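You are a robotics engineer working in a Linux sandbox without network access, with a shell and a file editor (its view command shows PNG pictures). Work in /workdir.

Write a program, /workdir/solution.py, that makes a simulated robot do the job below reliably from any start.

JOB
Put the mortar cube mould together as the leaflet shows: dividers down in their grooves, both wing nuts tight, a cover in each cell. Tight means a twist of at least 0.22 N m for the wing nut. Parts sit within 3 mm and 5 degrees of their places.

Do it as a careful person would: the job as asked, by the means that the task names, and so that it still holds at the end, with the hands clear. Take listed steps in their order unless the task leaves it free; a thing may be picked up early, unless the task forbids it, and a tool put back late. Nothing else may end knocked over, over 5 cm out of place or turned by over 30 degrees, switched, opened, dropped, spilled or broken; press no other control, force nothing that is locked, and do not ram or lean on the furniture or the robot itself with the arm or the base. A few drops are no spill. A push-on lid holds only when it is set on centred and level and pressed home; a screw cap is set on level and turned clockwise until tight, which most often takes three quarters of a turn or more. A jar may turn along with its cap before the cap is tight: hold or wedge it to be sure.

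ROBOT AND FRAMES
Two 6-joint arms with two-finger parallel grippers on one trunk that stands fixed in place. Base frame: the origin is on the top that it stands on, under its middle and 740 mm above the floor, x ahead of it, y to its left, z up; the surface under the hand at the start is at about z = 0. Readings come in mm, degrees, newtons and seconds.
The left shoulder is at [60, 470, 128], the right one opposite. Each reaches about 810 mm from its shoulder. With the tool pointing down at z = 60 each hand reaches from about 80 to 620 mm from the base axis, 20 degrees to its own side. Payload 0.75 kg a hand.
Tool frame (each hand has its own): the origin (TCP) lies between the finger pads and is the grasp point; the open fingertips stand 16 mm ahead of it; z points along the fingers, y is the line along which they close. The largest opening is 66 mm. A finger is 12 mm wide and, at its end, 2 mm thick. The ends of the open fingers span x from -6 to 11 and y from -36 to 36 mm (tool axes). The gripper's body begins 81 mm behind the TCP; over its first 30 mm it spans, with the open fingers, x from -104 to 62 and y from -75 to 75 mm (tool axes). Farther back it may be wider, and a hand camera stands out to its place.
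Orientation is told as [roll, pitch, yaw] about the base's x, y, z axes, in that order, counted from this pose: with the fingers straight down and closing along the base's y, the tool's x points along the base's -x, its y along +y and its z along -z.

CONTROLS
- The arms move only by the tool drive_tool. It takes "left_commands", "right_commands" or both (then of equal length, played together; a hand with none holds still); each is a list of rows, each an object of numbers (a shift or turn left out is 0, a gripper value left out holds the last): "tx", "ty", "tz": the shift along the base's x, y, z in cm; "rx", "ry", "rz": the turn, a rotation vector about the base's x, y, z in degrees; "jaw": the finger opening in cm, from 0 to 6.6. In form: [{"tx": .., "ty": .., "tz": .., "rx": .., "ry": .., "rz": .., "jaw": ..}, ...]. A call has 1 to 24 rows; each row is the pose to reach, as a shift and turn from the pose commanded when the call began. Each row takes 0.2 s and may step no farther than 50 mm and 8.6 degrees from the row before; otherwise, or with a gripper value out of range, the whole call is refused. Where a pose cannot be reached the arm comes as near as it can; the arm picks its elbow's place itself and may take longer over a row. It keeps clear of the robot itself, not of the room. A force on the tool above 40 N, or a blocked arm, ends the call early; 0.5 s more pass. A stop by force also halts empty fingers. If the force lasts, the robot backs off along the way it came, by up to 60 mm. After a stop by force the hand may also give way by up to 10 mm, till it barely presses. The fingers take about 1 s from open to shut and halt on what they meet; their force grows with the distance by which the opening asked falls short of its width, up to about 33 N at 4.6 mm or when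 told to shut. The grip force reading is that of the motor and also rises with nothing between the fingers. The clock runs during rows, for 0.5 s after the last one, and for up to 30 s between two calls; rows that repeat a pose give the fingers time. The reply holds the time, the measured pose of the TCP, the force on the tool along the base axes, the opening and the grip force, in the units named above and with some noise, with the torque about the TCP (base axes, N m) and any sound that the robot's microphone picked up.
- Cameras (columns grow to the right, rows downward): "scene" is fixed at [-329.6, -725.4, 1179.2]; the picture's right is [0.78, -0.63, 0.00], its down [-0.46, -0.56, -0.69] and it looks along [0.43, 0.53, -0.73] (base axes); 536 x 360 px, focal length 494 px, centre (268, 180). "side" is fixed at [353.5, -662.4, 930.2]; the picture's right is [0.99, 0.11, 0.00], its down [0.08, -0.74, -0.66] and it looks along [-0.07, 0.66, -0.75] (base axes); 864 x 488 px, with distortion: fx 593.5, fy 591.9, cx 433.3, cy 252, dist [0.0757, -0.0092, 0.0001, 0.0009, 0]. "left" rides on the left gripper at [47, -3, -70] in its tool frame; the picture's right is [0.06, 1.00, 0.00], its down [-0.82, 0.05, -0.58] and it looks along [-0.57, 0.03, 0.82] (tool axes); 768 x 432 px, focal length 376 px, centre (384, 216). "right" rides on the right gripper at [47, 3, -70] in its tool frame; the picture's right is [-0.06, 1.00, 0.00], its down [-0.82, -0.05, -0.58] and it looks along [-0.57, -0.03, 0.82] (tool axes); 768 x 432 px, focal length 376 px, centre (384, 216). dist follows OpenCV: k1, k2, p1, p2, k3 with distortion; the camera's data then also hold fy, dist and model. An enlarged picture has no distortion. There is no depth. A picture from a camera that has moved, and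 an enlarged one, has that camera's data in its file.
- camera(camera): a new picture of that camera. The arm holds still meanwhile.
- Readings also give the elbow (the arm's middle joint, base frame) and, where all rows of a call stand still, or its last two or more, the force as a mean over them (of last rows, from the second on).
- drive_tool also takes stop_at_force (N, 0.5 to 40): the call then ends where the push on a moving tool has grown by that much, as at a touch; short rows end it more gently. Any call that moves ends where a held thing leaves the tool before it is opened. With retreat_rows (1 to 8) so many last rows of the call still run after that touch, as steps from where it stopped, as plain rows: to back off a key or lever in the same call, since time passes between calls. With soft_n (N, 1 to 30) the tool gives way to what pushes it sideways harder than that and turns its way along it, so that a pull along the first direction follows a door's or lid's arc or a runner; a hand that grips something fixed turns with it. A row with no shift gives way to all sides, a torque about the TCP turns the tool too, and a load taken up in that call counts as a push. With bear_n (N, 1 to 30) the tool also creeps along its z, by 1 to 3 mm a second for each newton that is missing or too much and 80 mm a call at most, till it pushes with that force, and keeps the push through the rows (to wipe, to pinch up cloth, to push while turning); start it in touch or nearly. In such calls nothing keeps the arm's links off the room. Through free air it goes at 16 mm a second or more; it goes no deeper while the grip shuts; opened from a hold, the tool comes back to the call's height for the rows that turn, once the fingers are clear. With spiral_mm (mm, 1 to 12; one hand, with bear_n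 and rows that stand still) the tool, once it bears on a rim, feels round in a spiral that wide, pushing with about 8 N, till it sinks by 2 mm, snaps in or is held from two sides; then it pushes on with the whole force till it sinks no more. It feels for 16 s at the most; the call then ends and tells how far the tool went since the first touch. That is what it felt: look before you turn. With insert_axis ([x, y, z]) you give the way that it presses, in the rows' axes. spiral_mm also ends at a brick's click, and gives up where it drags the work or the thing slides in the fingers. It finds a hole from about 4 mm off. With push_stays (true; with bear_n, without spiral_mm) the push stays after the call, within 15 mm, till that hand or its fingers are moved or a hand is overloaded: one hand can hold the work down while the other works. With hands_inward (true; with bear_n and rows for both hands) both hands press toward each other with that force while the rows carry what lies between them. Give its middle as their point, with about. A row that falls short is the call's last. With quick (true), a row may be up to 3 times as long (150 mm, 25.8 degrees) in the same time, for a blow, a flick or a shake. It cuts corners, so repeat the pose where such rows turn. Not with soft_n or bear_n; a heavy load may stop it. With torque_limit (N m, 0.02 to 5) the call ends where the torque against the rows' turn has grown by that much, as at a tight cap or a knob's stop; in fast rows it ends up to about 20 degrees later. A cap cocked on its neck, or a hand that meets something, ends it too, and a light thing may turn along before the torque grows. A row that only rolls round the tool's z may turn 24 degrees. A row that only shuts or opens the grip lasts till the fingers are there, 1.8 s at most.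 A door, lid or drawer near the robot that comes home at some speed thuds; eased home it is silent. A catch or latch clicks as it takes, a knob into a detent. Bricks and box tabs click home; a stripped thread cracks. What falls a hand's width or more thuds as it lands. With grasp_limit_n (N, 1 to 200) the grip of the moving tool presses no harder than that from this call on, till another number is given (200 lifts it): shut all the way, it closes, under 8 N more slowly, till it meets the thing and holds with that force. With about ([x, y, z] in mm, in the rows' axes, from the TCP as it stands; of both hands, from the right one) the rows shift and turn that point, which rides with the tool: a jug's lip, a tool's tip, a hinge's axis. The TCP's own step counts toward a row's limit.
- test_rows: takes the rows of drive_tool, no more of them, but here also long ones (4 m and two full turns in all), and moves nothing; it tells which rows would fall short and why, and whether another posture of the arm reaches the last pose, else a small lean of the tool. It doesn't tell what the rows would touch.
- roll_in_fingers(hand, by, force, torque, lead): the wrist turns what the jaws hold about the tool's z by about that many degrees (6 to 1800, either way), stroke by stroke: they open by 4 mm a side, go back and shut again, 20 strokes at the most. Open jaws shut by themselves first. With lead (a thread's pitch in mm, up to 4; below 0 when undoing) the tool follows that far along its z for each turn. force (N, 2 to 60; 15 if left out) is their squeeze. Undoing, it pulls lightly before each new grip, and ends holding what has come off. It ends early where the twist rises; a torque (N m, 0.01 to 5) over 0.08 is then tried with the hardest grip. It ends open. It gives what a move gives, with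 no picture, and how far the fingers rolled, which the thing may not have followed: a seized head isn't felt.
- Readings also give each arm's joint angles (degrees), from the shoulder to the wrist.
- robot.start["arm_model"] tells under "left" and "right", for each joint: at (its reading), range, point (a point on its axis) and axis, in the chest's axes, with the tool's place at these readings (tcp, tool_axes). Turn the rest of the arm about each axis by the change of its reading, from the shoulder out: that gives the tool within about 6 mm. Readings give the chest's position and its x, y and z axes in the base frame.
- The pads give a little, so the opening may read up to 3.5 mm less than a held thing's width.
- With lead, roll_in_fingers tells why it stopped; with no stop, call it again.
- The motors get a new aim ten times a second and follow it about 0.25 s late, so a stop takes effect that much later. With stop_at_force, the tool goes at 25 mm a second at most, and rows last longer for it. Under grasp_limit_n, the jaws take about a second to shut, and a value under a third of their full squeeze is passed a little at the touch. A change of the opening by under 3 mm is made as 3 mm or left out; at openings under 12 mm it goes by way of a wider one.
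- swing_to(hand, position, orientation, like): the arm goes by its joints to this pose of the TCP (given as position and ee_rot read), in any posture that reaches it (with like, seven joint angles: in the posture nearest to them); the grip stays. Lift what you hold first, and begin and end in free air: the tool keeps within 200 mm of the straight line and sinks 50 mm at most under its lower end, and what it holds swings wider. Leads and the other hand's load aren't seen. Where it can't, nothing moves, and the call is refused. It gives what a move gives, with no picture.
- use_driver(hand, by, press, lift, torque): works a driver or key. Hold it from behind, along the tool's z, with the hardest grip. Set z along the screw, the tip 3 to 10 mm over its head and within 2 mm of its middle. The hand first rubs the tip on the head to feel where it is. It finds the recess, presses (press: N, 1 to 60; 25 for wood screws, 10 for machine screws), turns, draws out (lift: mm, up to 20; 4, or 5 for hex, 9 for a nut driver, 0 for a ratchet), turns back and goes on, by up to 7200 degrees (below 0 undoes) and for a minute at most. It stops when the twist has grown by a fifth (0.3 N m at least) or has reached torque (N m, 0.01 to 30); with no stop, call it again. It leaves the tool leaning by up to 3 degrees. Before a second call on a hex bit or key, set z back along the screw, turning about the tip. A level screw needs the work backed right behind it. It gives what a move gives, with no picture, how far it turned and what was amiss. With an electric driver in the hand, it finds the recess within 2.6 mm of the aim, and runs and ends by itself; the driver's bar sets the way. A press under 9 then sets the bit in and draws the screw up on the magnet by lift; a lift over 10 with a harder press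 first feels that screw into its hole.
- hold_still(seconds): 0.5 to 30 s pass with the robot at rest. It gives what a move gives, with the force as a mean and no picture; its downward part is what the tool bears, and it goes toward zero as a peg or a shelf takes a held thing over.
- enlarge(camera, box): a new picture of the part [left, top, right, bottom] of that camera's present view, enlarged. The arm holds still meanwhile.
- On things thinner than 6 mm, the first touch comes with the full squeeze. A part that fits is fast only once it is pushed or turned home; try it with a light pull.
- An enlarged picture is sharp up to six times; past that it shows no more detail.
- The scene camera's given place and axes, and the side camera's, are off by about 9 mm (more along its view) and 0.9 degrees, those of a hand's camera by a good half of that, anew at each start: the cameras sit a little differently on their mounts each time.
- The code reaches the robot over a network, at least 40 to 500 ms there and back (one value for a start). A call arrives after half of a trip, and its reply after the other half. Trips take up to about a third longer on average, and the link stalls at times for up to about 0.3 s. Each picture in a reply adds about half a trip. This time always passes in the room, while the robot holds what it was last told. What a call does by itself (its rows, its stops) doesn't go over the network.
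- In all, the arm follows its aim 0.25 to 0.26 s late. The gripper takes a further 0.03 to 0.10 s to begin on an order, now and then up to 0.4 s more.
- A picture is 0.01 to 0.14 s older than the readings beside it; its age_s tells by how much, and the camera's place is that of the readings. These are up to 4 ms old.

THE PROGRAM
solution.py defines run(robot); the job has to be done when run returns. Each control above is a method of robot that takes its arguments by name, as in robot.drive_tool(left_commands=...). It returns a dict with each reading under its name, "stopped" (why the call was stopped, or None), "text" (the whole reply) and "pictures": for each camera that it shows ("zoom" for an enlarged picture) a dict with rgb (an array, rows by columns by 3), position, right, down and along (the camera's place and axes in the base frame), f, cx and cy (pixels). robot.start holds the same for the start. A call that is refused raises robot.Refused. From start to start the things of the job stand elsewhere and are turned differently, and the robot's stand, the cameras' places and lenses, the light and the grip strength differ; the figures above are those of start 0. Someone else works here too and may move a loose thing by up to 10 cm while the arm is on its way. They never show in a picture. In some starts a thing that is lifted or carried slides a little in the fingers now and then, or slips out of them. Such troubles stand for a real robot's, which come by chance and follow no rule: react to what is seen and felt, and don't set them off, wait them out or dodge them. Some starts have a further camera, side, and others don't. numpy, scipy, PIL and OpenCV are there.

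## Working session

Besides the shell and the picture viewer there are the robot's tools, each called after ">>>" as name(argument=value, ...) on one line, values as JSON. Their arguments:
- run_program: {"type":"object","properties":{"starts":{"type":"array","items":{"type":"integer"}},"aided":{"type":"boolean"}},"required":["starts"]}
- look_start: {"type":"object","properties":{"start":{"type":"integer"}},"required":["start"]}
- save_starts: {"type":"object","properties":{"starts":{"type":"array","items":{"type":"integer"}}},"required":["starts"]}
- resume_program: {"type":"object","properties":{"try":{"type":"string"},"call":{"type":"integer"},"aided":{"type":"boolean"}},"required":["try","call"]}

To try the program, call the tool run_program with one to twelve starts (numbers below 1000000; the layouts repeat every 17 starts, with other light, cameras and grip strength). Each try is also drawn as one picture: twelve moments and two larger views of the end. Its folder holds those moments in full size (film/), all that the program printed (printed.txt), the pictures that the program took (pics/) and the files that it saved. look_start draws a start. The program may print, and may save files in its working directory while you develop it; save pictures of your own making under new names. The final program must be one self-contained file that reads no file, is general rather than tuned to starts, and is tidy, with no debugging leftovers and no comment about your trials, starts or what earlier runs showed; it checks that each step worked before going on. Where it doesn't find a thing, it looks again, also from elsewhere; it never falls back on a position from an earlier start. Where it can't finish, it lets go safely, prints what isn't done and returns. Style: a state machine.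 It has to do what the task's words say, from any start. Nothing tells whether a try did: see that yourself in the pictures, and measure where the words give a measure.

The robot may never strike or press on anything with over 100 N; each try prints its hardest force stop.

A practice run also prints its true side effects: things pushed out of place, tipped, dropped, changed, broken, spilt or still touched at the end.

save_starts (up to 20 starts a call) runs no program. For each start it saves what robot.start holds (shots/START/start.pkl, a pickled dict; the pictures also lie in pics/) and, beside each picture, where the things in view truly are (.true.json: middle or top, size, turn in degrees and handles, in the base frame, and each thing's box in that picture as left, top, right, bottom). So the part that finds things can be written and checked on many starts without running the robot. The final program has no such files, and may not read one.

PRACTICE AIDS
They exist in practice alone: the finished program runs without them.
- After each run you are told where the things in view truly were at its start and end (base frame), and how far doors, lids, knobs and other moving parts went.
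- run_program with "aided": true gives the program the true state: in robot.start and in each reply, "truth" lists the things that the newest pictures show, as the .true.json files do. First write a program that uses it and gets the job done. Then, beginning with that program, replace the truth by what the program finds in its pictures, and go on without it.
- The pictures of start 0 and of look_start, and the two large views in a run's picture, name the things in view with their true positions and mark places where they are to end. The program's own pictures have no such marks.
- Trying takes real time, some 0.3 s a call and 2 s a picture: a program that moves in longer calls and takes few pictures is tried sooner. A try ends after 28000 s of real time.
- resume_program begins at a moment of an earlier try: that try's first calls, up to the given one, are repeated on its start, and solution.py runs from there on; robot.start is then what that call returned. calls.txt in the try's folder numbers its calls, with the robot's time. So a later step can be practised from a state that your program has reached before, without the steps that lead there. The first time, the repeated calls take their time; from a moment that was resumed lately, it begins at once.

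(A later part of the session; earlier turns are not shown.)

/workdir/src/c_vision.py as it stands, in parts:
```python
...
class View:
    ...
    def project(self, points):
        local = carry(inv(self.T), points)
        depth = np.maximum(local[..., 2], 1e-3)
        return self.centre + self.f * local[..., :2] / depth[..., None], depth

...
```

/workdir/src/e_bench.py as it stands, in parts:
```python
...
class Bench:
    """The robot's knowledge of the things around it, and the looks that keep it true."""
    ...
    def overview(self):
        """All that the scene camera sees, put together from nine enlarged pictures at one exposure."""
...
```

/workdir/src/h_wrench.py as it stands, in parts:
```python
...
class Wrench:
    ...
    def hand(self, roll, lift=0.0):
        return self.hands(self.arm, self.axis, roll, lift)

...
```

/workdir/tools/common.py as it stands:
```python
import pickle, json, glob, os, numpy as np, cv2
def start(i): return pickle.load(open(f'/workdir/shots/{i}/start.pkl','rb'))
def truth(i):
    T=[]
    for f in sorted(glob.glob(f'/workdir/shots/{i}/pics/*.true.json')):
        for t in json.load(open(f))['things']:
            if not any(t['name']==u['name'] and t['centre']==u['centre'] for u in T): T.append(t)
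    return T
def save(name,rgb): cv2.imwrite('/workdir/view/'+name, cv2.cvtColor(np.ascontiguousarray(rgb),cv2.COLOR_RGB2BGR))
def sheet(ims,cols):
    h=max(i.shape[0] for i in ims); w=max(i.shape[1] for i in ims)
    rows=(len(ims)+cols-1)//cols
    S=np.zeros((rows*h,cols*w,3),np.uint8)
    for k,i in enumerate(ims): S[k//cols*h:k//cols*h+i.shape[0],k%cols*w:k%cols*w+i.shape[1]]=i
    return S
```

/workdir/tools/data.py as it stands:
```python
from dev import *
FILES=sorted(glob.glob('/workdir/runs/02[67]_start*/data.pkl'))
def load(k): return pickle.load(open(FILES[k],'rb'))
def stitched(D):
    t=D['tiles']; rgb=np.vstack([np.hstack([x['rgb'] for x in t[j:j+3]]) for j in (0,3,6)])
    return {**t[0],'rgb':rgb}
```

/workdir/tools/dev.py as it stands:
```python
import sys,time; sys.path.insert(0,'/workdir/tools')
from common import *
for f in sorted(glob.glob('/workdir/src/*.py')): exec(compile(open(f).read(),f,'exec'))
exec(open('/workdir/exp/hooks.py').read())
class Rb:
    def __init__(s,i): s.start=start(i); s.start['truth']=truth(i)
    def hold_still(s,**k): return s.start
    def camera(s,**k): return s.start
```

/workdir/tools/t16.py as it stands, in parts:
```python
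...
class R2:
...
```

```bash
cd /workdir && cat src/g_plan.py src/h_wrench.py
```

```text
# ---------------------------------------------------------------- how to take a part and where to put it

PAD = np.array([4.0, 0, 8])
APPROACH = 45.0


class Grip:
    """A way to hold a part: the hand's pose in the part's frame, and the width between the pads.

    A grip that is in the way at the seat lets the part go so many mm early.
    """

    def __init__(self, point, closing, along, width, slack, back=0.0, cost=0.0, early=0.0):
        R = np.c_[np.cross(closing, along), closing, along]
        self.T, self.width, self.opening = frame(point - R @ (PAD + back * Z), R), width, min(width + slack, FULL_OPENING)
        self.cost, self.early = cost, early


def grips_of(shape):
    def family(point, closings, width, slack, tilts=range(-50, 51, 10), along=-Z, **more):
        return [Grip(np.array(point, float), closing, spin(closing, tilt) @ along, width, slack, **more)
                for closing in closings for tilt in tilts]

    def around(step):
        return spin(Z, np.arange(0, 360, step)) @ X

    if shape is WALL:
        return family((0, 0, 34), (Y, -Y), 14, 16)
    if shape is DIVIDER:
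        return family((0, 0, 39), (X, -X), 6, 13) + family((0, 0, 43), (Y, -Y), 57, 9, cost=2.5, early=18)
    if shape is COLLAR:
        return [g for side in (-1, 1) for g in family((0, side * 31.45, 12), (Y, -Y), 4, 16)]
    if shape is SPACER:
        return family((0, 0, 12), around(30), 22, 16)
    if shape is COVER:
        return family((0, 0, 31), around(30), 20, 18)
    return family((0, 0, 19), (X, -X), 44, 14, range(-120, 121, 10), back=2.5) + [
        g for along in (Y, -Y) for g in family((0, 0, 6.5), (Z, -Z), 13, 14, range(-30, 31, 10), along, back=4, cost=2)]


GRIPS = {shape: grips_of(shape) for shape in (WALL, DIVIDER, COLLAR, SPACER, COVER, NUT)}


class Seat:
    """Where a part is to go: its poses that count as right, and how far below its entry it rests."""

    def __init__(self, shape, poses, depth, on=None):
        self.shape, self.poses, self.depth, self.on = shape, np.array(poses), depth, on

    def places(self):
        return self.on.T @ self.poses if self.on else self.poses

    def takes(self, part):
        """Count the part as fitted if it stands here, and tell whether it does."""
        T = inv(self.on.T) @ part.T
        pose = min(self.poses, key=lambda pose: abs(wrap(yaw_of(T) - yaw_of(pose))))
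        off = step_between(pose, T)
        twist = abs(off[5]) if self.shape not in (SPACER, NUT) else 0
        right = not part.lost and norm(off[:2]) < 3 and abs(off[2]) < 2.5 and norm(off[3:5]) < 4.5 and twist < 5
        part.seat = self if right else None
        if right:
            part.put(self.on.T @ flat(*T[:2, 3], yaw_of(T), pose[2, 3]), flatly(0.3, 0.3), self.on)
        return right


def leaflet_steps(plate):
    """The seats on the plate, step by step."""
    def seats(shape, places, z, top, step):
        return [Seat(shape, [flat(x, 0, yaw, z) for yaw in range(0, 360, step)], top - z, plate.pose) for x in places]

    studs = (STUD_X, -STUD_X)
    return [[Seat(WALL, [flat(0, y, yaw, PLATE_TOP)], PIN_TOP - PLATE_TOP, plate.pose) for y, yaw in ((PIN_Y, 0), (-PIN_Y, 180))],
            seats(DIVIDER, GROOVES, PLATE_TOP, WALL_TOP, 180),
            seats(COLLAR, [0], WALL_TOP, STUD_TOP, 180),
            seats(SPACER, studs, LUG_TOP, STUD_TOP, 15),
            seats(NUT, studs, THREAD_TOP, THREAD_TOP + 2, 15),
            seats(COVER, CELLS, WALL_TOP - PLUG, WALL_TOP + 20, 90)]


class Move:
    """One carry: the arm and the grip that take a part to one of a seat's poses."""

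    def __init__(self, cost, part, arm, grip, seat, number):
        self.cost, self.part, self.arm, self.grip, self.seat, self.number = cost, part, arm, grip, seat, number

    @property
    def place(self):
        return self.seat.places()[self.number]

    @property
    def off(self):
        """Where the part is, from its place along the base's axes."""
        return self.part.T[:3, 3] - self.place[:3, 3]

    def taking(self, back=0.0):
        return self.part.T @ self.grip.T @ frame(-Z * back)

    def setting(self, height, aside=(0, 0)):
        """The hand's pose that has the part so high over its place."""
        hold = inv(chained(self.part.chain[1:])) if self.arm.held else self.grip.T
        return shifted(self.place, np.r_[aside, height]) @ hold

    def in_reach(self, bench):
        taking = self.arm.held or bench.reaches(self.arm, [self.taking(APPROACH), self.taking()])
        return taking and bench.reaches(self.arm, [self.setting(self.seat.depth + 10), self.setting(self.grip.early)])


class Planner:
    """Chooses how a part gets to a seat with the most room, if need be by way of free spots on the table."""

    RELAY = 4.0

    def __init__(self, bench, part, carry=None):
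        """With carry, the Move that has the part in hand, it goes on from the hold that the hand has."""
        self.bench, self.part, self.terrain = bench, part, bench.terrain(but=part)
        self.grips = list(GRIPS[part.shape])
        if carry:
            self.grips.append(copy.copy(carry.grip))
            self.grips[-1].T = inv(part.T) @ carry.arm.T
        self.in_part = np.array([g.T for g in self.grips])
        self.openings, self.costs, self.early = np.array([(g.opening, g.cost, g.early) for g in self.grips]).T
        if carry:
            self.start = np.full((2, 1, len(self.grips)), np.inf)
            self.start[bench.arms.index(carry.arm), 0, -1] = 0
        else:
            self.start = self.taking(part.T[None])

    def strain(self, hands, wanted=True):
        """The cost, by arm, pose and grip, of the open hand being at all these poses; infinite where it cannot."""
        hands, costs = np.array(hands), []
        for arm in self.bench.arms:
            q = arm.joints(hands)
            room = arm.room(q)
            cost = (8 / (q[..., 2] - 20).clip(1)) ** 2 + 3 / (room.clip(0) + 3) + (8 / q[..., 4].clip(1)) ** 2
            costs.append(np.where(room < 0, np.inf, cost).max(0))
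        costs = np.where(wanted, costs, np.inf) + (np.degrees(np.arccos(-hands[0, ..., 2, 2].clip(-1, 1))) / 35) ** 2
        for hand in hands:
            for opening in set(self.openings):
                chosen = np.isfinite(costs).any(0) & (self.openings == opening)
                if chosen.any():
                    fingers, palm = self.terrain.hand_room(hand[chosen], opening)
                    cramped = ((3 / fingers.clip(1)) ** 2 + (12 / palm.clip(1)) ** 2) / len(hands)
                    costs[:, chosen] += np.where((fingers < 1) | (palm < 4), np.inf, cramped)
        return costs

    def taking(self, poses):
        hands = poses[:, None] @ self.in_part
        return self.costs + self.strain([hands @ frame(-Z * back) for back in (0, 20, APPROACH)])

    def setting(self, seat, wanted=True):
        hands = seat.places()[:, None] @ self.in_part
        low = shifted(hands, np.outer(self.early * bool(seat.on), Z))
        return self.strain([low, shifted(hands, Z * (seat.depth + 8)), low @ frame(-Z * 30)], wanted)

    def spots(self):
        """A seat made of poses on the table that are well clear of everything."""
        shape = self.part.shape
        x, y = np.mgrid[190:470:20, -230:340:20].reshape(2, -1)
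        points = np.c_[x, y, 0 * x]
        rests = [LYING] + [frame(Z * 3, spin(X, lean)) for lean in (-20, 20)] if shape is NUT else [UPRIGHT]
        poses = frame(points)[:, None] @ frame(R=spin(Z, np.arange(0, 360, 30)))
        free = self.terrain.room(poses, np.vstack([shape.points, shape.skin[::3]]) * [1, 1, 0])[0] >= 12
        ring = np.vstack([r * spin(Z, np.arange(0, 360, 15)) @ X + Z * r / 2 for r in (25, 50, 80, 110)])
        openness = sum(self.terrain.room(frame(points), piece)[0] for piece in np.split(ring, 16))
        worth, chosen = np.where(free.any(1), openness - norm(points - [280, 0, 0], axis=1) / 5, -np.inf), []
        for _ in range(4):
            best = np.argmax(worth)
            if np.isfinite(worth[best]):
                chosen += [T @ rest for T in poses[best][free[best]] for rest in rests]
            worth[norm(points - points[best], axis=1) < 90] = -np.inf
        return Seat(shape, chosen, 6)

    def options(self, seats, relay):
        """Seats that the part may go to next, with the costs from there on by arm, pose and grip."""
        options = [(seat, self.setting(seat, relay or np.isfinite(self.start))) for seat in seats]
        if relay and len((spots := self.spots()).poses):
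            by_spot = setting = self.setting(spots)
            if seats:
                retaking = self.taking(np.array([settled(spots.shape, T)[0] for T in spots.poses]))
                onward = np.min([costs.min(1, keepdims=True) for _, costs in options], 0)
                for _ in range(2):
                    by_spot = setting + self.RELAY + (retaking + onward).min((0, 2))[:, None]
                    onward = np.minimum(onward, by_spot.min(1, keepdims=True))
            options.append((spots, by_spot))
        return options

    def moves(self, seats, relay):
        """The cheapest few Moves toward these seats; with no seats, just to the table."""
        moves = []
        for seat, costs in self.options(seats, relay):
            costs = costs + self.start
            for index in np.argsort(costs, None)[:40]:
                arm, number, grip = np.unravel_index(index, costs.shape)
                if np.isfinite(costs.flat[index]):
                    moves.append(Move(costs.flat[index], self.part, self.bench.arms[arm], self.grips[grip], seat, number))
        return moves

# ---------------------------------------------------------------- turning a wing nut


class Wrench:
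    """Open fingers that stand astride a nut's wings and turn it by rolling, half a turn for each stroke."""

    GAP, PLAY, LIFT = 29.0, 55.0, 28.0
    TIGHT = 0.5
    ROLL = np.eye(6)[5]

    def __init__(self, bench, nut):
        self.bench, self.nut, self.turned = bench, nut, 0.0
        self.stud = nut.seat.poses[0, :2, 3]
        self.place(yaw_of(nut.pose.T))
        self.arm, self.axis, self.low, self.high = self.stance()

    def place(self, yaw):
        """Put the nut on its stud, as far down as it has been turned."""
        z, plate = max(THREAD_TOP - self.turned / 360 * PITCH, SPACER_TOP), self.bench.plate.pose
        self.nut.put(plate.T @ flat(*self.stud, yaw, z), (0.2, 0.2, 0.5, 0, 0, 10), plate)

    def hands(self, arm, axis, rolls, lift):
        """The hand's poses at these readings of its last joint, so many mm above the wings' middle."""
        across = unit(np.cross(axis, X))
        R = np.c_[np.cross(across, axis), across, axis] @ spin(Z, [0, 180])
        q = arm.joints(frame(self.nut.T[:3, 3] + Z * (17 + lift) - 8 * axis, R)).mean(0)
        return arm.pose_at(q + np.multiply.outer(np.asarray(rolls) - q[5], self.ROLL))

    def hand(self, roll, lift=0.0):
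        return self.hands(self.arm, self.axis, roll, lift)

    def stance(self):
        """The arm, the tool's axis and the span of rolls that leave the most room."""
        terrain, rolls, stances = self.bench.terrain(but=self.nut), np.arange(-162.0, 163, 6), []
        axes = [-Z] + [spin(way, tilt) @ -Z for tilt in (7, 14, 21, 28) for way in spin(Z, np.arange(0, 360, 30)) @ X]
        for arm, axis in itertools.product(self.bench.arms, axes):
            hands = np.array([self.hands(arm, axis, rolls, lift) for lift in (SPACER_TOP - THREAD_TOP, self.LIFT)])
            room = arm.room(arm.joints(hands) * (1 - self.ROLL)).min()
            if room > 1:
                fingers, palm = terrain.hand_room(hands, self.GAP)
                runs, count = ndimage.label(((fingers > 1) & (palm > 10)).all(0))
                span = max((rolls[runs == k + 1] for k in range(count)), key=len, default=[0])
                if np.ptp(span) >= 215:
                    cost = (angle(axis, -Z) / 15) ** 2 + 6 / (room + 1) + (360 - np.ptp(span)) / 100
                    stances.append((cost, arm, axis, max(span[0], span[-1] - 300), span[-1]))
        if not stances:
            raise Trouble("no room to turn a wing nut")
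        return min(stances, key=lambda stance: stance[0])[1:]

    def square(self):
        """The roll at which the wings run midway between the fingers, and the roll to come down at."""
        rolls = self.low - 35 + np.arange(0, 180, 2)
        roll = rolls[np.argmin(np.abs(self.hand(rolls)[:, :3, 1] @ self.nut.T[:3, 0]))]
        return roll, max(roll + 15, self.low)

    def stroke(self, by=180.0):
        """Turn the nut on by up to so many degrees. True once it is tight."""
        bench, arm, nut = self.bench, self.arm, self.nut
        bench.travel(arm, self.hand(self.square()[1], self.LIFT), self.GAP)
        bench.look(arm, nut, (0.4, 0.4, 1, 0, 0, 12))
        if nut.lost or norm(nut.pose.T[:2, 3] - self.stud) > 3:
            raise Trouble("a wing nut is not seen on its stud")
        self.place(yaw_of(nut.pose.T))
        square, entry = self.square()
        if abs(entry - arm.q[5]) > 40:
            bench.travel(arm, self.hand(entry, self.LIFT))
        arm.slide(self.hand(entry, 20), 60)
        arm.settle(self.hand(entry, 20), 1.2, 2)
        arm.slide(self.hand(entry), 50)
        if arm.miss(self.hand(entry))[0][2] < -4:
            raise Trouble("the fingers came down on a wing")
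        tight = self.roll(min(square + self.PLAY + by, self.high))
        turned = max(arm.q[5] - square - self.PLAY, 0)
        self.turned += turned
        self.place(yaw_of(nut.pose.T) - turned)
        arm.send([arm.aim - 20 * self.ROLL])
        arm.slide(self.hand(arm.q[5], self.LIFT), 100)
        return tight

    def roll(self, end):
        """Roll on to this reading of the last joint, by small steps where it goes hard. True where the nut holds."""
        arm, easy = self.arm, 3
        for _ in range(60):
            if easy >= 3:
                easy, aim = 0, arm.aim + (end - arm.q[5]) * self.ROLL
                if arm.send([aim], expect_stop=True, torque_limit=0.3) and arm.twist < 0.3:
                    break
            arm.send([arm.aim + 3 * self.ROLL])
            arm.wait()
            easy = easy + 1 if arm.twist < 0.2 else 0
            if arm.twist > self.TIGHT:
                return True
            if arm.q[5] > end:
                break
        return False
```

```bash
cd /workdir && cat src/i_job.py; cat exp/dbg.py; cat exp/hooks.py
```

```text
# ---------------------------------------------------------------- the job


class State(Enum):
    SURVEY = auto()
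    CALIBRATE = auto()
    CHOOSE = auto()
    SEEK = auto()
    REACH = auto()
    GRASP = auto()
    CARRY = auto()
    INSERT = auto()
    RELEASE = auto()
    TIGHTEN = auto()
    RECOVER = auto()
    INSPECT = auto()
    DONE = auto()


class Job:
    """The state machine. Each state is the method of its name, which gives the next state."""

    PATIENCE = 12
    RUN_DOWN = 1750.0

    def __init__(self, robot):
        self.robot, self.bench = robot, Bench(robot)
        self.steps = leaflet_steps(self.bench.plate)
        self.move, self.wrenches, self.tightened = None, {}, 0
        self.setbacks, self.failed, self.sought = 0, [], []
        self.surveyed = self.inspected = False

    def run(self):
        state = State.SURVEY
        while state is not State.DONE:
            try:
                state = getattr(self, state.name.lower())()
            except (Trouble, self.robot.Refused) as trouble:
                print("%s: %s" % (state.name.lower(), trouble))
                self.setbacks += 1
                state = State.RECOVER if self.setbacks < self.PATIENCE + 5 else State.DONE
        self.finish()

    @property
    def open_seats(self):
        """The empty seats of the first step that has any."""
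        return next((empty for step in self.steps if (empty := self.empty(step))), [])

    def empty(self, seats):
        return [seat for seat in seats if not any(part.seat is seat for part in self.bench.kit)]

    @property
    def tight(self):
        return self.tightened == 3

    def progress(self):
        self.setbacks, self.failed, self.sought = 0, [], []

    def survey(self):
        """Find the kit with the scene camera."""
        bench = self.bench
        for arm in bench.arms:
            arm.find_camera()
        bench.park()
        view = bench.overview()
        for _ in range(2):
            bench.find_leaflet(view)
            bench.discover(view, far=True)
            bench.align_scene([view], free=True)
        self.surveyed = True
        return State.CHOOSE

    def calibrate(self):
        """Learn where a hand truly is from looks at the kit in many postures."""
        bench = self.bench
        arm = next(arm for arm in bench.arms if not arm.calibration.ready)
        plate = np.array([330.0, 80, 0]) if bench.plate.lost else bench.plate.T[:3, 3]
        side = np.array([360, 100 + 290 * arm.side, 0])
        for share, roll, distance in ((0, 0, 330), (0.5, -50, 330), (1, 0, 330), (0, 70, 280), (1, 140, 280),
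                                      (0, -70, 260), (1, -130, 260)):
            if bench.gaze([arm], plate + share * (side - plate), roll, distance):
                view = bench.look(arm)
                if arm.calibration.sightings:
                    bench.discover(view)
        if not arm.calibration.ready:
            raise Trouble("the %s hand's pictures do not fit the kit" % arm.name)
        bench.park()
        bench.align_scene([bench.scene_view(plate, zoom) for zoom in (2.5, 5)], free=False)
        return State.CHOOSE

    def choose(self):
        """Decide what is to be done next."""
        bench, seats = self.bench, self.open_seats
        if self.setbacks >= self.PATIENCE:
            return State.DONE
        if not self.surveyed:
            return State.SURVEY
        if not all(arm.calibration.ready for arm in bench.arms):
            return State.CALIBRATE
        if any(part not in self.sought for part in bench.missing()):
            return State.SEEK
        if not seats:
            return State.DONE if self.inspected else State.INSPECT
        if seats[0].shape is COVER and not self.tight:
            return State.TIGHTEN
        parts = [p for p in bench.all(seats[0].shape) if not (p.seat or p.lost or bench.plate.lost)]
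        self.sought = self.sought if parts else []
        self.plan([Planner(bench, part) for part in parts], seats)
        return State.REACH

    def plan(self, planners, seats):
        """Take the cheapest Move that is in reach; one that has failed counts as dearer."""
        def cost(move):
            return move.cost + 2 * sum(move.arm is old.arm and move.part is old.part
                                       and angle(move.grip.T[:3, 1], old.grip.T[:3, 1]) < 20 for old in self.failed)

        for relay in (False, True):
            moves = sorted((move for planner in planners for move in planner.moves(seats, relay)), key=cost)
            for move in moves[:30]:
                if (relay or cost(move) < 8) and move.in_reach(self.bench):
                    self.move = move
                    return
        raise Trouble("no way is found to take a %s to its place" % (seats or [self.move.part])[0].shape.name)

    def seek(self):
        """Look for lost parts: where they were, with the scene camera, and then all over the table."""
        bench = self.bench

        def look_at(point, roll=0, distance=330):
            arms = sorted(bench.arms, key=lambda arm: norm(point - arm.shoulder))
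            if bench.missing() and (arm := bench.gaze(arms, point, roll, distance)):
                bench.discover(bench.look(arm))

        for part in bench.missing():
            if part.lost and part.T[0, 3] < 1000:
                look_at(part.T[:3, 3] * [1, 1, 0], 0, 280)
        if bench.missing():
            bench.park()
            bench.discover(bench.overview(), far=True)
        for roll, y, x in itertools.product((0, 70, -70), (-220, 0, 220, 440), (200, 440)):
            look_at(np.array([x, y, 0.0]), roll)
        self.sought = bench.missing()
        return State.CHOOSE

    def reach(self):
        """Bring the open hand before the part and look at it from there."""
        bench, move = self.bench, self.move
        before = move.part.T
        bench.travel(move.arm, move.taking(APPROACH), move.grip.opening)
        view = bench.look(move.arm, move.part, move.part.doubt(1.5, 1.5))
        if move.part.lost:
            bench.discover(view)
            raise Trouble("the %s is not where it was" % move.part.shape.name)
        off = step_between(before, move.part.T)
        if norm(off[:3]) > 5 or norm(off[3:]) > 6:
            raise Trouble("the %s has moved a little" % move.part.shape.name)
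        return State.GRASP

    def grasp(self):
        """Shut the fingers on the part and lift it."""
        move = self.move
        arm, part = move.arm, move.part
        self.failed.append(move)
        arm.slide(move.taking(12), 100)
        arm.settle(move.taking(12), 1.2, 2)
        arm.slide(move.taking(), 50)
        arm.settle(move.taking(), 1.5, 2)
        if norm(arm.miss(move.taking())[0]) > 4:
            raise Trouble("the fingers do not get round the %s" % part.shape.name)
        arm.grip(0)
        arm.wait()
        if not arm.grips(move.grip.width):
            raise Trouble("the fingers have missed the %s" % part.shape.name)
        self.failed.pop()
        lift = 60 if part.on is self.bench.plate.pose else 25
        arm.held = part
        if self.wrenches.pop(part, None):
            self.tightened = 0
        part.put(arm.T @ inv(move.grip.T), (2, 3), arm.hand)
        arm.slide(shifted(arm.T, Z * lift), 60)
        return State.CARRY

    def watch(self, shift=1.0, twist=1.3, scene=True):
        """See how the part sits in the hand."""
        move = self.move
        self.bench.look(move.arm, move.part, move.part.doubt(shift, twist), scene)
        if move.part.lost or not move.arm.grips(move.grip.width):
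            raise Trouble("the %s is not seen in the hand" % move.part.shape.name)

    def carry(self):
        """Plan anew from the hold that the hand has got, and bring the part over its place."""
        bench = self.bench
        self.watch(2, 3, scene=False)
        down = self.setbacks >= self.PATIENCE or sum(old.part is self.move.part for old in self.failed) % 3 == 2
        self.plan([Planner(bench, self.move.part, self.move)], [] if down else self.open_seats)
        move = self.move
        bench.travel(move.arm, move.setting(move.seat.depth + 10))
        self.watch()
        shift, twist = move.arm.miss(move.setting(move.seat.depth + 10))
        if norm(shift) > 8 or twist > 8:
            raise Trouble("the %s has slid in the fingers" % move.part.shape.name)
        return State.INSERT

    def insert(self):
        """Lower the part into its seat, and feel round where it stays up."""
        move = self.move
        arm, entry = move.arm, move.seat.depth
        for aside in 1.3 * np.array([(0, 0), (0, 0), (1, 0), (-1, 0), (0, 1), (0, -1)]):
            arm.slide(move.setting(entry + 5, aside), 30)
            arm.settle(move.setting(entry + 5, aside), 0.7, 2)
            self.watch()
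            arm.slide(move.setting(entry + 1, aside), 20, relax=False)
            if self.lower(aside):
                return State.RELEASE
        self.failed.append(move)
        raise Trouble("the %s does not go down" % move.part.shape.name)

    def lower(self, aside):
        """Go down by stages for as long as the part follows. True when it is seen to be home."""
        move = self.move
        home = move.grip.early if move.seat.on else 0
        for height in [*np.arange(move.seat.depth - 8, home + 2, -16), home - 4]:
            move.arm.slide(move.setting(height, aside), 20, relax=False, free=False)
            if move.off[2] > max(height, home) + 4.5:
                return False
        for _ in range(2):
            self.watch()
            if move.off[2] < home + 2:
                return True
            move.arm.slide(move.setting(home - 5), 20, relax=False, free=False)
        return False

    def release(self):
        """Let go, back off and see whether the part sits right."""
        bench, move = self.bench, self.move
        arm, part, seat = move.arm, move.part, move.seat
        arm.relax()
        arm.grip(move.grip.opening)
        arm.held = None
        if seat.on:
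            part.put(move.place, (1, 1, 1.5, 1.2, 1.2, 1.5), seat.on)
        else:
            part.lay(move.place, 3, 4)
        arm.slide(arm.T @ frame(-Z * APPROACH), 60)
        bench.look(arm, part, part.pose.sigma, scene=bool(seat.on))
        if not seat.on:
            self.setbacks += 1
        elif seat.takes(part):
            print("a %s is in place" % part.shape.name)
            self.progress()
        else:
            self.failed.append(move)
            raise Trouble("the %s does not sit right" % part.shape.name)
        return State.CHOOSE

    def tighten(self):
        """One stroke at a nut. The collar rocks, so the first nut is run down before either is made tight."""
        for nut in self.bench.all(NUT):
            self.wrenches[nut] = self.wrenches.get(nut) or Wrench(self.bench, nut)
        first, second = self.wrenches.values()
        if first.turned < self.RUN_DOWN - 20 and not self.tightened:
            if first.stroke(min(self.RUN_DOWN - first.turned, 180)):
                first.turned = self.RUN_DOWN
            return State.CHOOSE
        wrench = (second, first, second)[self.tightened]
        if wrench.stroke():
            print("a wing nut is tight after %.1f turns" % (wrench.turned / 360))
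            self.tightened += 1
            self.progress()
        elif wrench.turned > 2 * self.RUN_DOWN:
            raise Trouble("a wing nut does not get tight")
        return State.CHOOSE

    def recover(self):
        """Get the hands free after a trouble, and go on with the part if it is still held."""
        bench, move = self.bench, self.move
        for arm in bench.arms:
            arm.wait()
            if arm.held and arm.grips(move.grip.width):
                bench.mark(arm.held, False)
                over = move.seat.depth + 10 - move.off[2] if norm(move.off[:2]) < 30 else 0
                arm.slide(shifted(arm.T, Z * max(over, 8)), 40)
                return State.CARRY
            if arm.held:
                arm.held.lay(arm.held.T, 5, 5)
                bench.mark(arm.held, True)
                arm.held = None
            if arm.jaw == 0:
                arm.grip(move.grip.opening)
            if min(bench.terrain().hand_room(arm.T, arm.gap)) < 12:
                arm.slide(arm.T @ frame(-Z * 35), 60)
        return State.CHOOSE

    def inspect(self):
        """Look at the covers once more, now that all is together."""
        bench = self.bench
        arm = bench.gaze(bench.arms, bench.plate.T[:3, 3] + Z * WALL_TOP, 0, 240)
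        for cover in bench.all(COVER) if arm else ():
            seat = cover.seat
            bench.look(arm, cover, (1, 1, 1.5, 1.2, 1.2, 1.5), scene=True)
            if not seat.takes(cover):
                raise Trouble("a cover does not sit right")
        self.inspected = True
        return State.CHOOSE

    def finish(self):
        """Let go of what is held, take the hands away and tell what is left."""
        try:
            for arm in self.bench.arms:
                if arm.held:
                    arm.slide(shifted(arm.T, -Z * arm.held.T[2, 3]), 25, free=False, expect_stop=True, stop_at_force=12)
                    arm.grip(self.move.grip.opening)
                    arm.held = None
                    arm.slide(shifted(arm.T, Z * 60), 60)
            self.bench.park()
        except (Trouble, self.robot.Refused) as trouble:
            print("finish: %s" % trouble)
        left = [seat.shape.name for step in self.steps for seat in self.empty(step)]
        left += [] if self.tight else ["tightening the wing nuts"]
        print("Not done: " + ", ".join(left) if left else "The mould is together.")


def run(robot):
    Job(robot).run()
import sys, traceback
LOGF=open('log.txt','w',buffering=1); NOW=dict(t=0,n=0,truth=None,fit=None)
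def log(*a): print('%4d %6.1f'%(NOW['n'],NOW['t']),*a,file=LOGF)
_print=print
def print(*a,**k):
    if 'file' in k: return _print(*a,**k)
    log('**',*a)
    if not str(a[0]).startswith('a ') : _print('%d'%NOW['t'],*a)
def v(x,n=1): return '['+' '.join('%.*f'%(n,a) for a in np.ravel(x))+']'
class Spy:
    def __init__(s,r): s.r=r; s.Refused=r.Refused; s.start=r.start
    def __getattr__(s,name):
        def f(**k):
            NOW['n']+=1
            r=getattr(s.r,name)(**k); NOW['t']=r.get('time_s',NOW['t'])
            if r.get('truth'): NOW['truth']=r['truth']
            if r['stopped']: log('STOP',name,r['stopped'])
            if name=='test_rows' and 'short' in r['text']: log('   test',r['text'][:200])
            extra=[l for l in r['text'].split('\n') if not re.match(r'(left_|right_|chest|time_s|left joints|right joints)',l)]
            if name in('drive_tool','hold_still') and extra: log('   text',extra)
            return r
        return f
_fit=Fit.__init__
def fit_init(self,*a,**k):
    _fit(self,*a,**k); NOW['fit']=self; NOW['fits']=NOW.get('fits',0)+1
Fit.__init__=fit_init
def true_of(part):
    c=carry(part.T,part.shape.middle); L=[t for t in NOW['truth'] or () if KIND.get(t['name']) is part.shape]
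    if not L: return ''
    t=min(L,key=lambda t:norm(c-t['centre'])); return 'truth %s yaw %s tilt %s (me %s %.0f)'%(t['centre'],t.get('yaw'),t.get('tilt'),v(c,0),yaw_of(part.T))
_look=Bench.look
def look(self,arm,part=None,doubt=None,scene=False):
    h=arm.T; was=part.pose.T if part else None; NOW['fits']=0; lost={p:p.lost for p in self.kit}; t0=time.process_time()
    view=_look(self,arm,part,doubt,scene); f=NOW['fit']
    snap(NOW['state'],f,[view]+[x for x in {id(e.view):e.view for e in f.edges}.values() if x is not view])
    s='  look#%d x%d %s hand %s sup %s %.1fs'%(COUNT[0],NOW['fits'],arm.name[0],v(step_between(h,arm.T)),v(f.support(),2),time.process_time()-t0)
    if part: s+=' | %s %s sup %s gap %.1f %s'%(part.shape.name,v(step_between(was,part.pose.T)),v(f.support([part]),2),arm.gap,true_of(part))
    log(s)
    for p in self.kit:
        if p.lost!=lost[p]: log('   LOST' if p.lost else '   BACK',p.shape.name,v(p.T[:3,3],0),v(f.support(self.group(p)),2))
    return view
Bench.look=look
_disc=Bench.discover
def discover(self,view,far=False):
    m=self.missing(); t0=time.process_time(); _disc(self,view,far)
    if m:
        log('  discover %.1fs'%(time.process_time()-t0),[(p.shape.name,v(p.T[:3,3],0)) for p in m if not p.lost],'missing',[p.shape.name for p in self.missing()],v(self.leaflet.T[:2,3],0) if far and self.leaflet else '')
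        if far: view.bodies=[p for p in self.kit if not p.lost]; snap('far',Fit([view],[],1),[view])
Bench.discover=discover
_al=Bench.align_scene
def align(self,views,free):
    T=self.overhead.T; _al(self,views,free); log('  scene',v(step_between(T,self.overhead.T),2),v(NOW['fit'].support(),2))
Bench.align_scene=align
_plan=Job.plan
def plan(self,*a):
    t0=time.process_time(); _plan(self,*a); m=self.move
    log('  plan %s %s at %s -> %s %s tilt %.0f/%.0f cost %.1f early %d %.1fs'%(m.part.shape.name,m.arm.name,v(m.part.T[:3,3],0),'seat' if m.seat.on else 'SPOT',v(m.place[:3,3],0),angle(m.taking()[:3,2],-Z),angle(m.setting(0)[:3,2],-Z),m.cost,m.grip.early,time.process_time()-t0))
Job.plan=plan
_lower=Job.lower
def lower(self,aside):
    log('  entry',v(step_between(self.move.place,self.move.part.T))); r=_lower(self,aside); log('  lower',r,v(step_between(self.move.place,self.move.part.T)),'F',v(self.move.arm.force)); return r
Job.lower=lower
_takes=Seat.takes
def takes(self,part):
    T=part.T; r=_takes(self,part); log('  takes',r,min((step_between(P,T) for P in self.places()),key=lambda o:abs(o[5])).round(1)); return r
Seat.takes=takes
_roll=Wrench.roll
def roll(self,end):
    q=self.arm.q[5]; r=_roll(self,end); log('  roll %s tilt %.0f %.0f->%.0f of %.0f twist %.2f turned %.0f'%(self.arm.name[0],angle(self.axis,-Z),q,self.arm.q[5],end,self.arm.twist,self.turned),r); return r
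Wrench.roll=roll
def wrap_state(name):
    old=getattr(Job,name)
    def f(self):
        NOW['state']=name
        if name=='choose' or name=='carry':
            try:
                robot,self.robot=self.robot,None; ROB=[self.bench]+self.bench.arms
                for o in ROB: o.robot=None
                pickle.dump(self,open('job_%04d_%s.pkl'%(NOW['n'],name),'wb')) if SAVE else 0
            finally:
                self.robot=robot
                for o in ROB: o.robot=robot
        if name!='choose': log(name.upper())
        return old(self)
    setattr(Job,name,f)
SAVE=False
for s_ in State:
    if s_ is not State.DONE: wrap_state(s_.name.lower())
def run(robot):
    try: Job(Spy(robot)).run()
    except Exception: log(traceback.format_exc()); raise
import pickle, time
np.set_printoptions(precision=2,suppress=True,linewidth=200)
KIND={'mould plate':PLATE,'mould wall':WALL,'divider':DIVIDER,'filling collar':COLLAR,'spacer':SPACER,'wing nut':NUT,'cell cover':COVER,'slotted block':RACK}
def draw(fit,view,k=1):
    im=(255*(view.rgb/255.)**0.75).astype(np.uint8); im=cv2.resize(im,None,fx=k,fy=k,interpolation=cv2.INTER_CUBIC)
    for e in fit.edges:
        if e.view is view:
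            p=view.project(carry(e.body.T,e.local))[0]
            for (u,v),m in zip(p,e.matches()): cv2.circle(im,(int((u+.5)*k*16-8),int((v+.5)*k*16-8)),14,(0,255,0) if m>.4 else (255,0,0),-1,cv2.LINE_AA,4)
    return im
def true_T(t):
    x,y,z=t['centre']
    if t['name']=='wing nut' and t['tilt']>45: return flat(x,y,t['yaw'],z)@frame(R=turn(X*90))@frame((0,0,-12))
    return flat(x,y,t['yaw'],t['foot_top_z'][0])
#HOOKS
COUNT=[0]; LOG=[]; CAMS={}
def snap(tag,fit,views=None):
    for v in views or {id(e.view):e.view for e in fit.edges}.values():
        COUNT[0]+=1; cv2.imwrite('%03d_%s.jpg'%(COUNT[0],tag),draw(fit,v)[...,::-1])
def raw(robot,cam,tag,box=None):
    r=robot.enlarge(camera=cam,box=[float(b) for b in box]) if box is not None else robot.camera(camera=cam)
    p=list(r['pictures'].values())[0]; COUNT[0]+=1; cv2.imwrite('%03d_%s.jpg'%(COUNT[0],tag),(255*(p['rgb'][...,::-1]/255.)**.75).astype(np.uint8)); return p
def peek(robot,P,tag,k=6,cam='side'):
    c=CAMS.get(cam) or CAMS.setdefault(cam,robot.camera(camera=cam)['pictures'][cam]); d=np.array(P)-c['position']; z=d@c['along']; h,w=c['rgb'].shape[:2]
    u=np.clip(c['cx']+c['f']*(d@c['right'])/z,w/k/2,w-w/k/2); v=np.clip(c['cy']+c['f']*(d@c['down'])/z,h/k/2,h-h/k/2)
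    return raw(robot,cam,tag,[u-w/k/2,v-h/k/2,u+w/k/2,v+h/k/2])
def from_truth(b,robot):
    for t in robot.start['truth']:
        if t['name'] in KIND:
            s=KIND[t['name']]; b.parts.append(Part(s,true_T(t),flatly(.5,.5),LYING if s is NUT and t['tilt']>45 else np.eye(4)))
    D=b.all(DIVIDER)
    if not b.all(RACK) and len(D)==4:
        c=np.mean([d.T[:3,3] for d in D],0); b.parts.append(Part(RACK,flat(c[0],c[1],yaw_of(D[0].T)),flatly(.5,.5)))
    b.fixtures+=[Body(LEAFLET,flat(540,100,0)),Body(block_shape((150,-1000,0),(560,-322,60)),np.eye(4)),Body(block_shape((-120,max(590,max(carry(p.T,p.shape.points)[:,1].max() for p in b.parts)+15),0),(900,900,900)),np.eye(4))]
def calibrate(b,arms=None):
    plate=b.all(PLATE)[0].T[:3,3]
    for arm in arms or b.arms:
        f=b.find_camera(arm); print(arm.name,'mount',step_between(arm.mount.prior,arm.mount.T),arm.mount.doubt,np.array(f.support()))
        side=np.array([330,380,0.]) if arm.side>0 else np.array([350,-200,0.])
        for point,roll,dist,tilt in ((side,0,330,0),((plate+side)/2,-50,330,0),(plate,0,300,0),(plate,70,280,20),(side,140,280,0),(plate,-70,260,20),(side,-130,260,0)):
            T=b.gaze(arm,point,roll,dist,tilt)
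            if arm.room(arm.joints(T))<0: print('skip'); continue
            b.travel(arm,T); t=time.time(); before=arm.T; f=b.look(arm,rounds=4)
            print(arm.name,'miss',step_between(T,before),'fix',step_between(before,arm.T),np.array(f.support()),'%.1fs'%(time.time()-t))
        b.park(arm)
SHAPES={s.name:s for s in KIND.values()}
def state(b):
    return dict(arms=[(a.calibration.errors,a.calibration.spread,a.calibration.sightings,a.mount.T,a.aim,a.jaw) for a in b.arms],over=b.overhead.T,
      parts=[(p.shape.name,p.T,p.rest,p.fitted) for p in b.parts])
def restore(b,s):
    for a,(e,sp,si,m,aim,jaw) in zip(b.arms,s['arms']):
        a.calibration.errors,a.calibration.spread,a.calibration.sightings=e,sp,si; a.mount.T=m; a.aim=aim; a.jaw=jaw; a.hand.T=a.T
    b.overhead.T=s['over']
    for n,T,rest,fitted in s['parts']:
        b.parts.append(Part(SHAPES[n],T,flatly(.5,.5),rest)); b.parts[-1].fitted=fitted
    pl=b.all(PLATE)[0]
    for p in b.parts:
        if p.fitted: p.put(p.T,(.3,.3),pl.pose)
def keep(view):
    LOG.append(dict(pic=dict(rgb=view.rgb,f=view.f,cx=view.centre[0]+.5,cy=view.centre[1]+.5),T=view.T,bodies=[(x.shape.name,x.T) for x in view.bodies],screens=[(x.shape.name,x.T) for x in view.screens]))
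```

```bash
cd /workdir && cat tools/t16.py tools/t17.py tools/sh.py; ls runs | tail -20; ls backup
```

```text
from data import *
import json
ALL={s.name:s for s in (STAND,PALM,LIMB)}
class R2:
    def __init__(s,D): s.D=D; s.start=start(0)
    def hold_still(s,**k): return s.start
    def camera(s,camera):
        if camera=='scene': return dict(pictures=dict(scene=s.D['scene']))
        return start(0)
    def enlarge(s,camera,box):
        h,w=s.D['scene']['rgb'].shape[:2]; return dict(pictures=dict(zoom=s.D['tiles'][round(box[1]/h*3)*3+round(box[0]/w*3)]))
def pic(f): return json.load(open(f[:-3]+'json'))|dict(rgb=cv2.imread(f)[...,::-1].copy())
def from_run(run):
    P=glob.glob('/workdir/runs/'+run+'*')[0]+'/pics/'; fs=sorted(glob.glob(P+'*zoom.png'))[:9]; old=run.startswith('028')
    tiles=[pic(f) for f in fs]
    if not old: tiles=[tiles[(2-i)*3+2-j] for j in range(3) for i in range(3)]
    return dict(scene=pic([f for f in sorted(glob.glob(P+'*scene.png')) if f<fs[0]][-1]),tiles=tiles,truth=truth(int(P.split('start')[1].split('/')[0])%17))
_f=Search.finds
def finds(self,pattern,count):
    for score,T in self.guesses(pattern,count):
        pose = Pose(T, flatly(2.5, 130 / pattern.radius * (len(pattern.yaws) > 1)))
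        self.view.bodies = [Body(shape, pose, W) for shape, W in pattern.members]
        support, length = Fit([self.view], [pose]).support()
        name=pattern.members[0][0].name; c=carry(pose.T@pattern.members[0][1],pattern.members[0][0].middle)
        d=min([norm(c[:2]-t['centre'][:2]) for t in TRUTH if KIND.get(t['name']) is pattern.members[0][0] or name=='rack' and t['name']=='divider']+[999])
        if score*support>.25: OUT.append('%s %.2f/%.2f(%.0f)'%(name[:3],score,support,d))
    return _f(self,pattern,count)
if __name__=='__main__':
  V='-v' in sys.argv
  for k in [a for a in sys.argv[1:] if a!='-v']:
    D=load(int(k)) if len(k)<3 else from_run(k); b=Bench(R2(D))
    for a in b.arms: a.q=a.parked; a.hand.T=a.T
    v=b.overview(); TRUTH=D['truth']; OUT=[]; M=[]
    if V: Search.finds=finds
    for _ in range(2):
        b.find_leaflet(v); b.discover(v,True); M.append([p.shape.name for p in b.missing()]); b.align_scene([v],True); OUT.append('||')
    bad=[p.shape.name for p in b.kit if not p.lost and p.shape is not RACK and min([norm(p.middle[:2]-t['centre'][:2]) for t in TRUTH if KIND.get(t['name']) is p.shape]+[999])>40]
    print(k,M,'BAD',bad,b.leaflet.T[:2,3],yaw_of(b.leaflet.T).round(1))
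    if V: print('    ',' '.join(OUT))
    v.bodies=[p for p in b.kit if not p.lost]+[b.leaflet]; v.screens=[]; v.rgb=v.rgb.clip(0,255); save('s%s.png'%k,draw(Fit([v],[],1),v))
from t16 import *
ims=[]
for k in ('028_start51','028_start53'):
    D=from_run(k); b=Bench(R2(D))
    for a in b.arms: a.q=a.parked; a.hand.T=a.T
    v=b.overview(); v.bodies=[]; s=Search(v,*b.AREA); im=v.rgb.clip(0,255).astype(np.uint8); im[s.free<100]//=2; ims.append(cv2.resize(im,(900,604)))
    print(s.table,np.exp(s.table))
    c,seen=s.flattened(10); r,g,bl=np.moveaxis(np.log(c+3)-s.table,2,0); n=s.BORDER
    ims.append(cv2.resize(np.dstack([s.layer(10,p)[n:-n,n:-n]*2.5 for p in ('orange','brass','wood')]).astype(np.uint8).transpose(1,0,2)[::-1,::-1],(900,604)))
save('a.png',sheet(ims,2))
import sys,glob,cv2,numpy as np
from common import sheet
run=sys.argv[1]; cols=int(sys.argv[2]); W=int(sys.argv[3]); ims=[]
for n in sys.argv[4:]:
    f=sorted(glob.glob('/workdir/runs/%s*/%03d_*.jpg'%(run,int(n))))[0]; im=cv2.imread(f); im=cv2.resize(im,(W,int(W*im.shape[0]/im.shape[1])),interpolation=cv2.INTER_AREA)
    cv2.putText(im,f.split('/')[-1][:-4],(4,16),0,.55,(0,255,255),1); ims.append(im)
cv2.imwrite('/workdir/view/a.png',sheet(ims,cols))
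020_start2
021_start2
022_start2
023_start2
024_start2
025_start2
026_start34
026_start35
027_start36
027_start38
027_start39
027_start41
027_start42
027_start44
027_start45
027_start48
027_start49
027_start50
028_start51
028_start53
src_0204
```

View /workdir/start0/pics/000_scene.png

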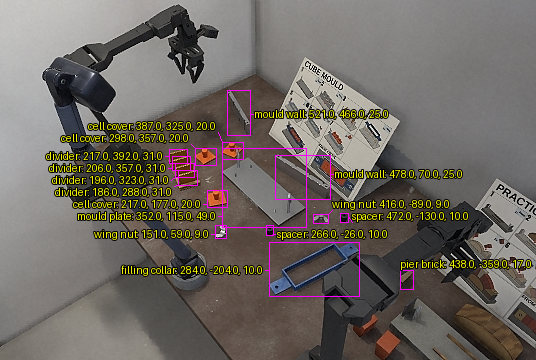

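```bash
cd /workdir/tools && cat data.py common.py | head -60; cat > t18.py <<'EOF'
from t16 import *
ims=[]
for k in (0,3,5,7,9,11):
    D=load(k); b=Bench(R2(D))
    for a in b.arms: a.q=a.parked; a.hand.T=a.T
    v=b.overview(); im=(255*(v.rgb.clip(0,255)/255)**.6).astype(np.uint8).copy()
    for lean,col in ((0,(255,0,0)),(15,(0,255,0)),(30,(0,0,255))):
        for z in range(0,900,100):
            p=v.project(np.array([-z*np.tan(np.radians(lean)),0,z]))[0]; cv2.circle(im,tuple(int(x) for x in p),5,col,-1)
    ims.append(cv2.resize(im,(660,443),interpolation=cv2.INTER_AREA))
save('a.png',sheet(ims,3))
EOF
OMP_NUM_THREADS=1 python t18.py
```

```text
from dev import *
FILES=sorted(glob.glob('/workdir/runs/02[67]_start*/data.pkl'))
def load(k): return pickle.load(open(FILES[k],'rb'))
def stitched(D):
    t=D['tiles']; rgb=np.vstack([np.hstack([x['rgb'] for x in t[j:j+3]]) for j in (0,3,6)])
    return {**t[0],'rgb':rgb}
import pickle, json, glob, os, numpy as np, cv2
def start(i): return pickle.load(open(f'/workdir/shots/{i}/start.pkl','rb'))
def truth(i):
    T=[]
    for f in sorted(glob.glob(f'/workdir/shots/{i}/pics/*.true.json')):
        for t in json.load(open(f))['things']:
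            if not any(t['name']==u['name'] and t['centre']==u['centre'] for u in T): T.append(t)
    return T
def save(name,rgb): cv2.imwrite('/workdir/view/'+name, cv2.cvtColor(np.ascontiguousarray(rgb),cv2.COLOR_RGB2BGR))
def sheet(ims,cols):
    h=max(i.shape[0] for i in ims); w=max(i.shape[1] for i in ims)
    rows=(len(ims)+cols-1)//cols
    S=np.zeros((rows*h,cols*w,3),np.uint8)
    for k,i in enumerate(ims): S[k//cols*h:k//cols*h+i.shape[0],k%cols*w:k%cols*w+i.shape[1]]=i
    return S
```

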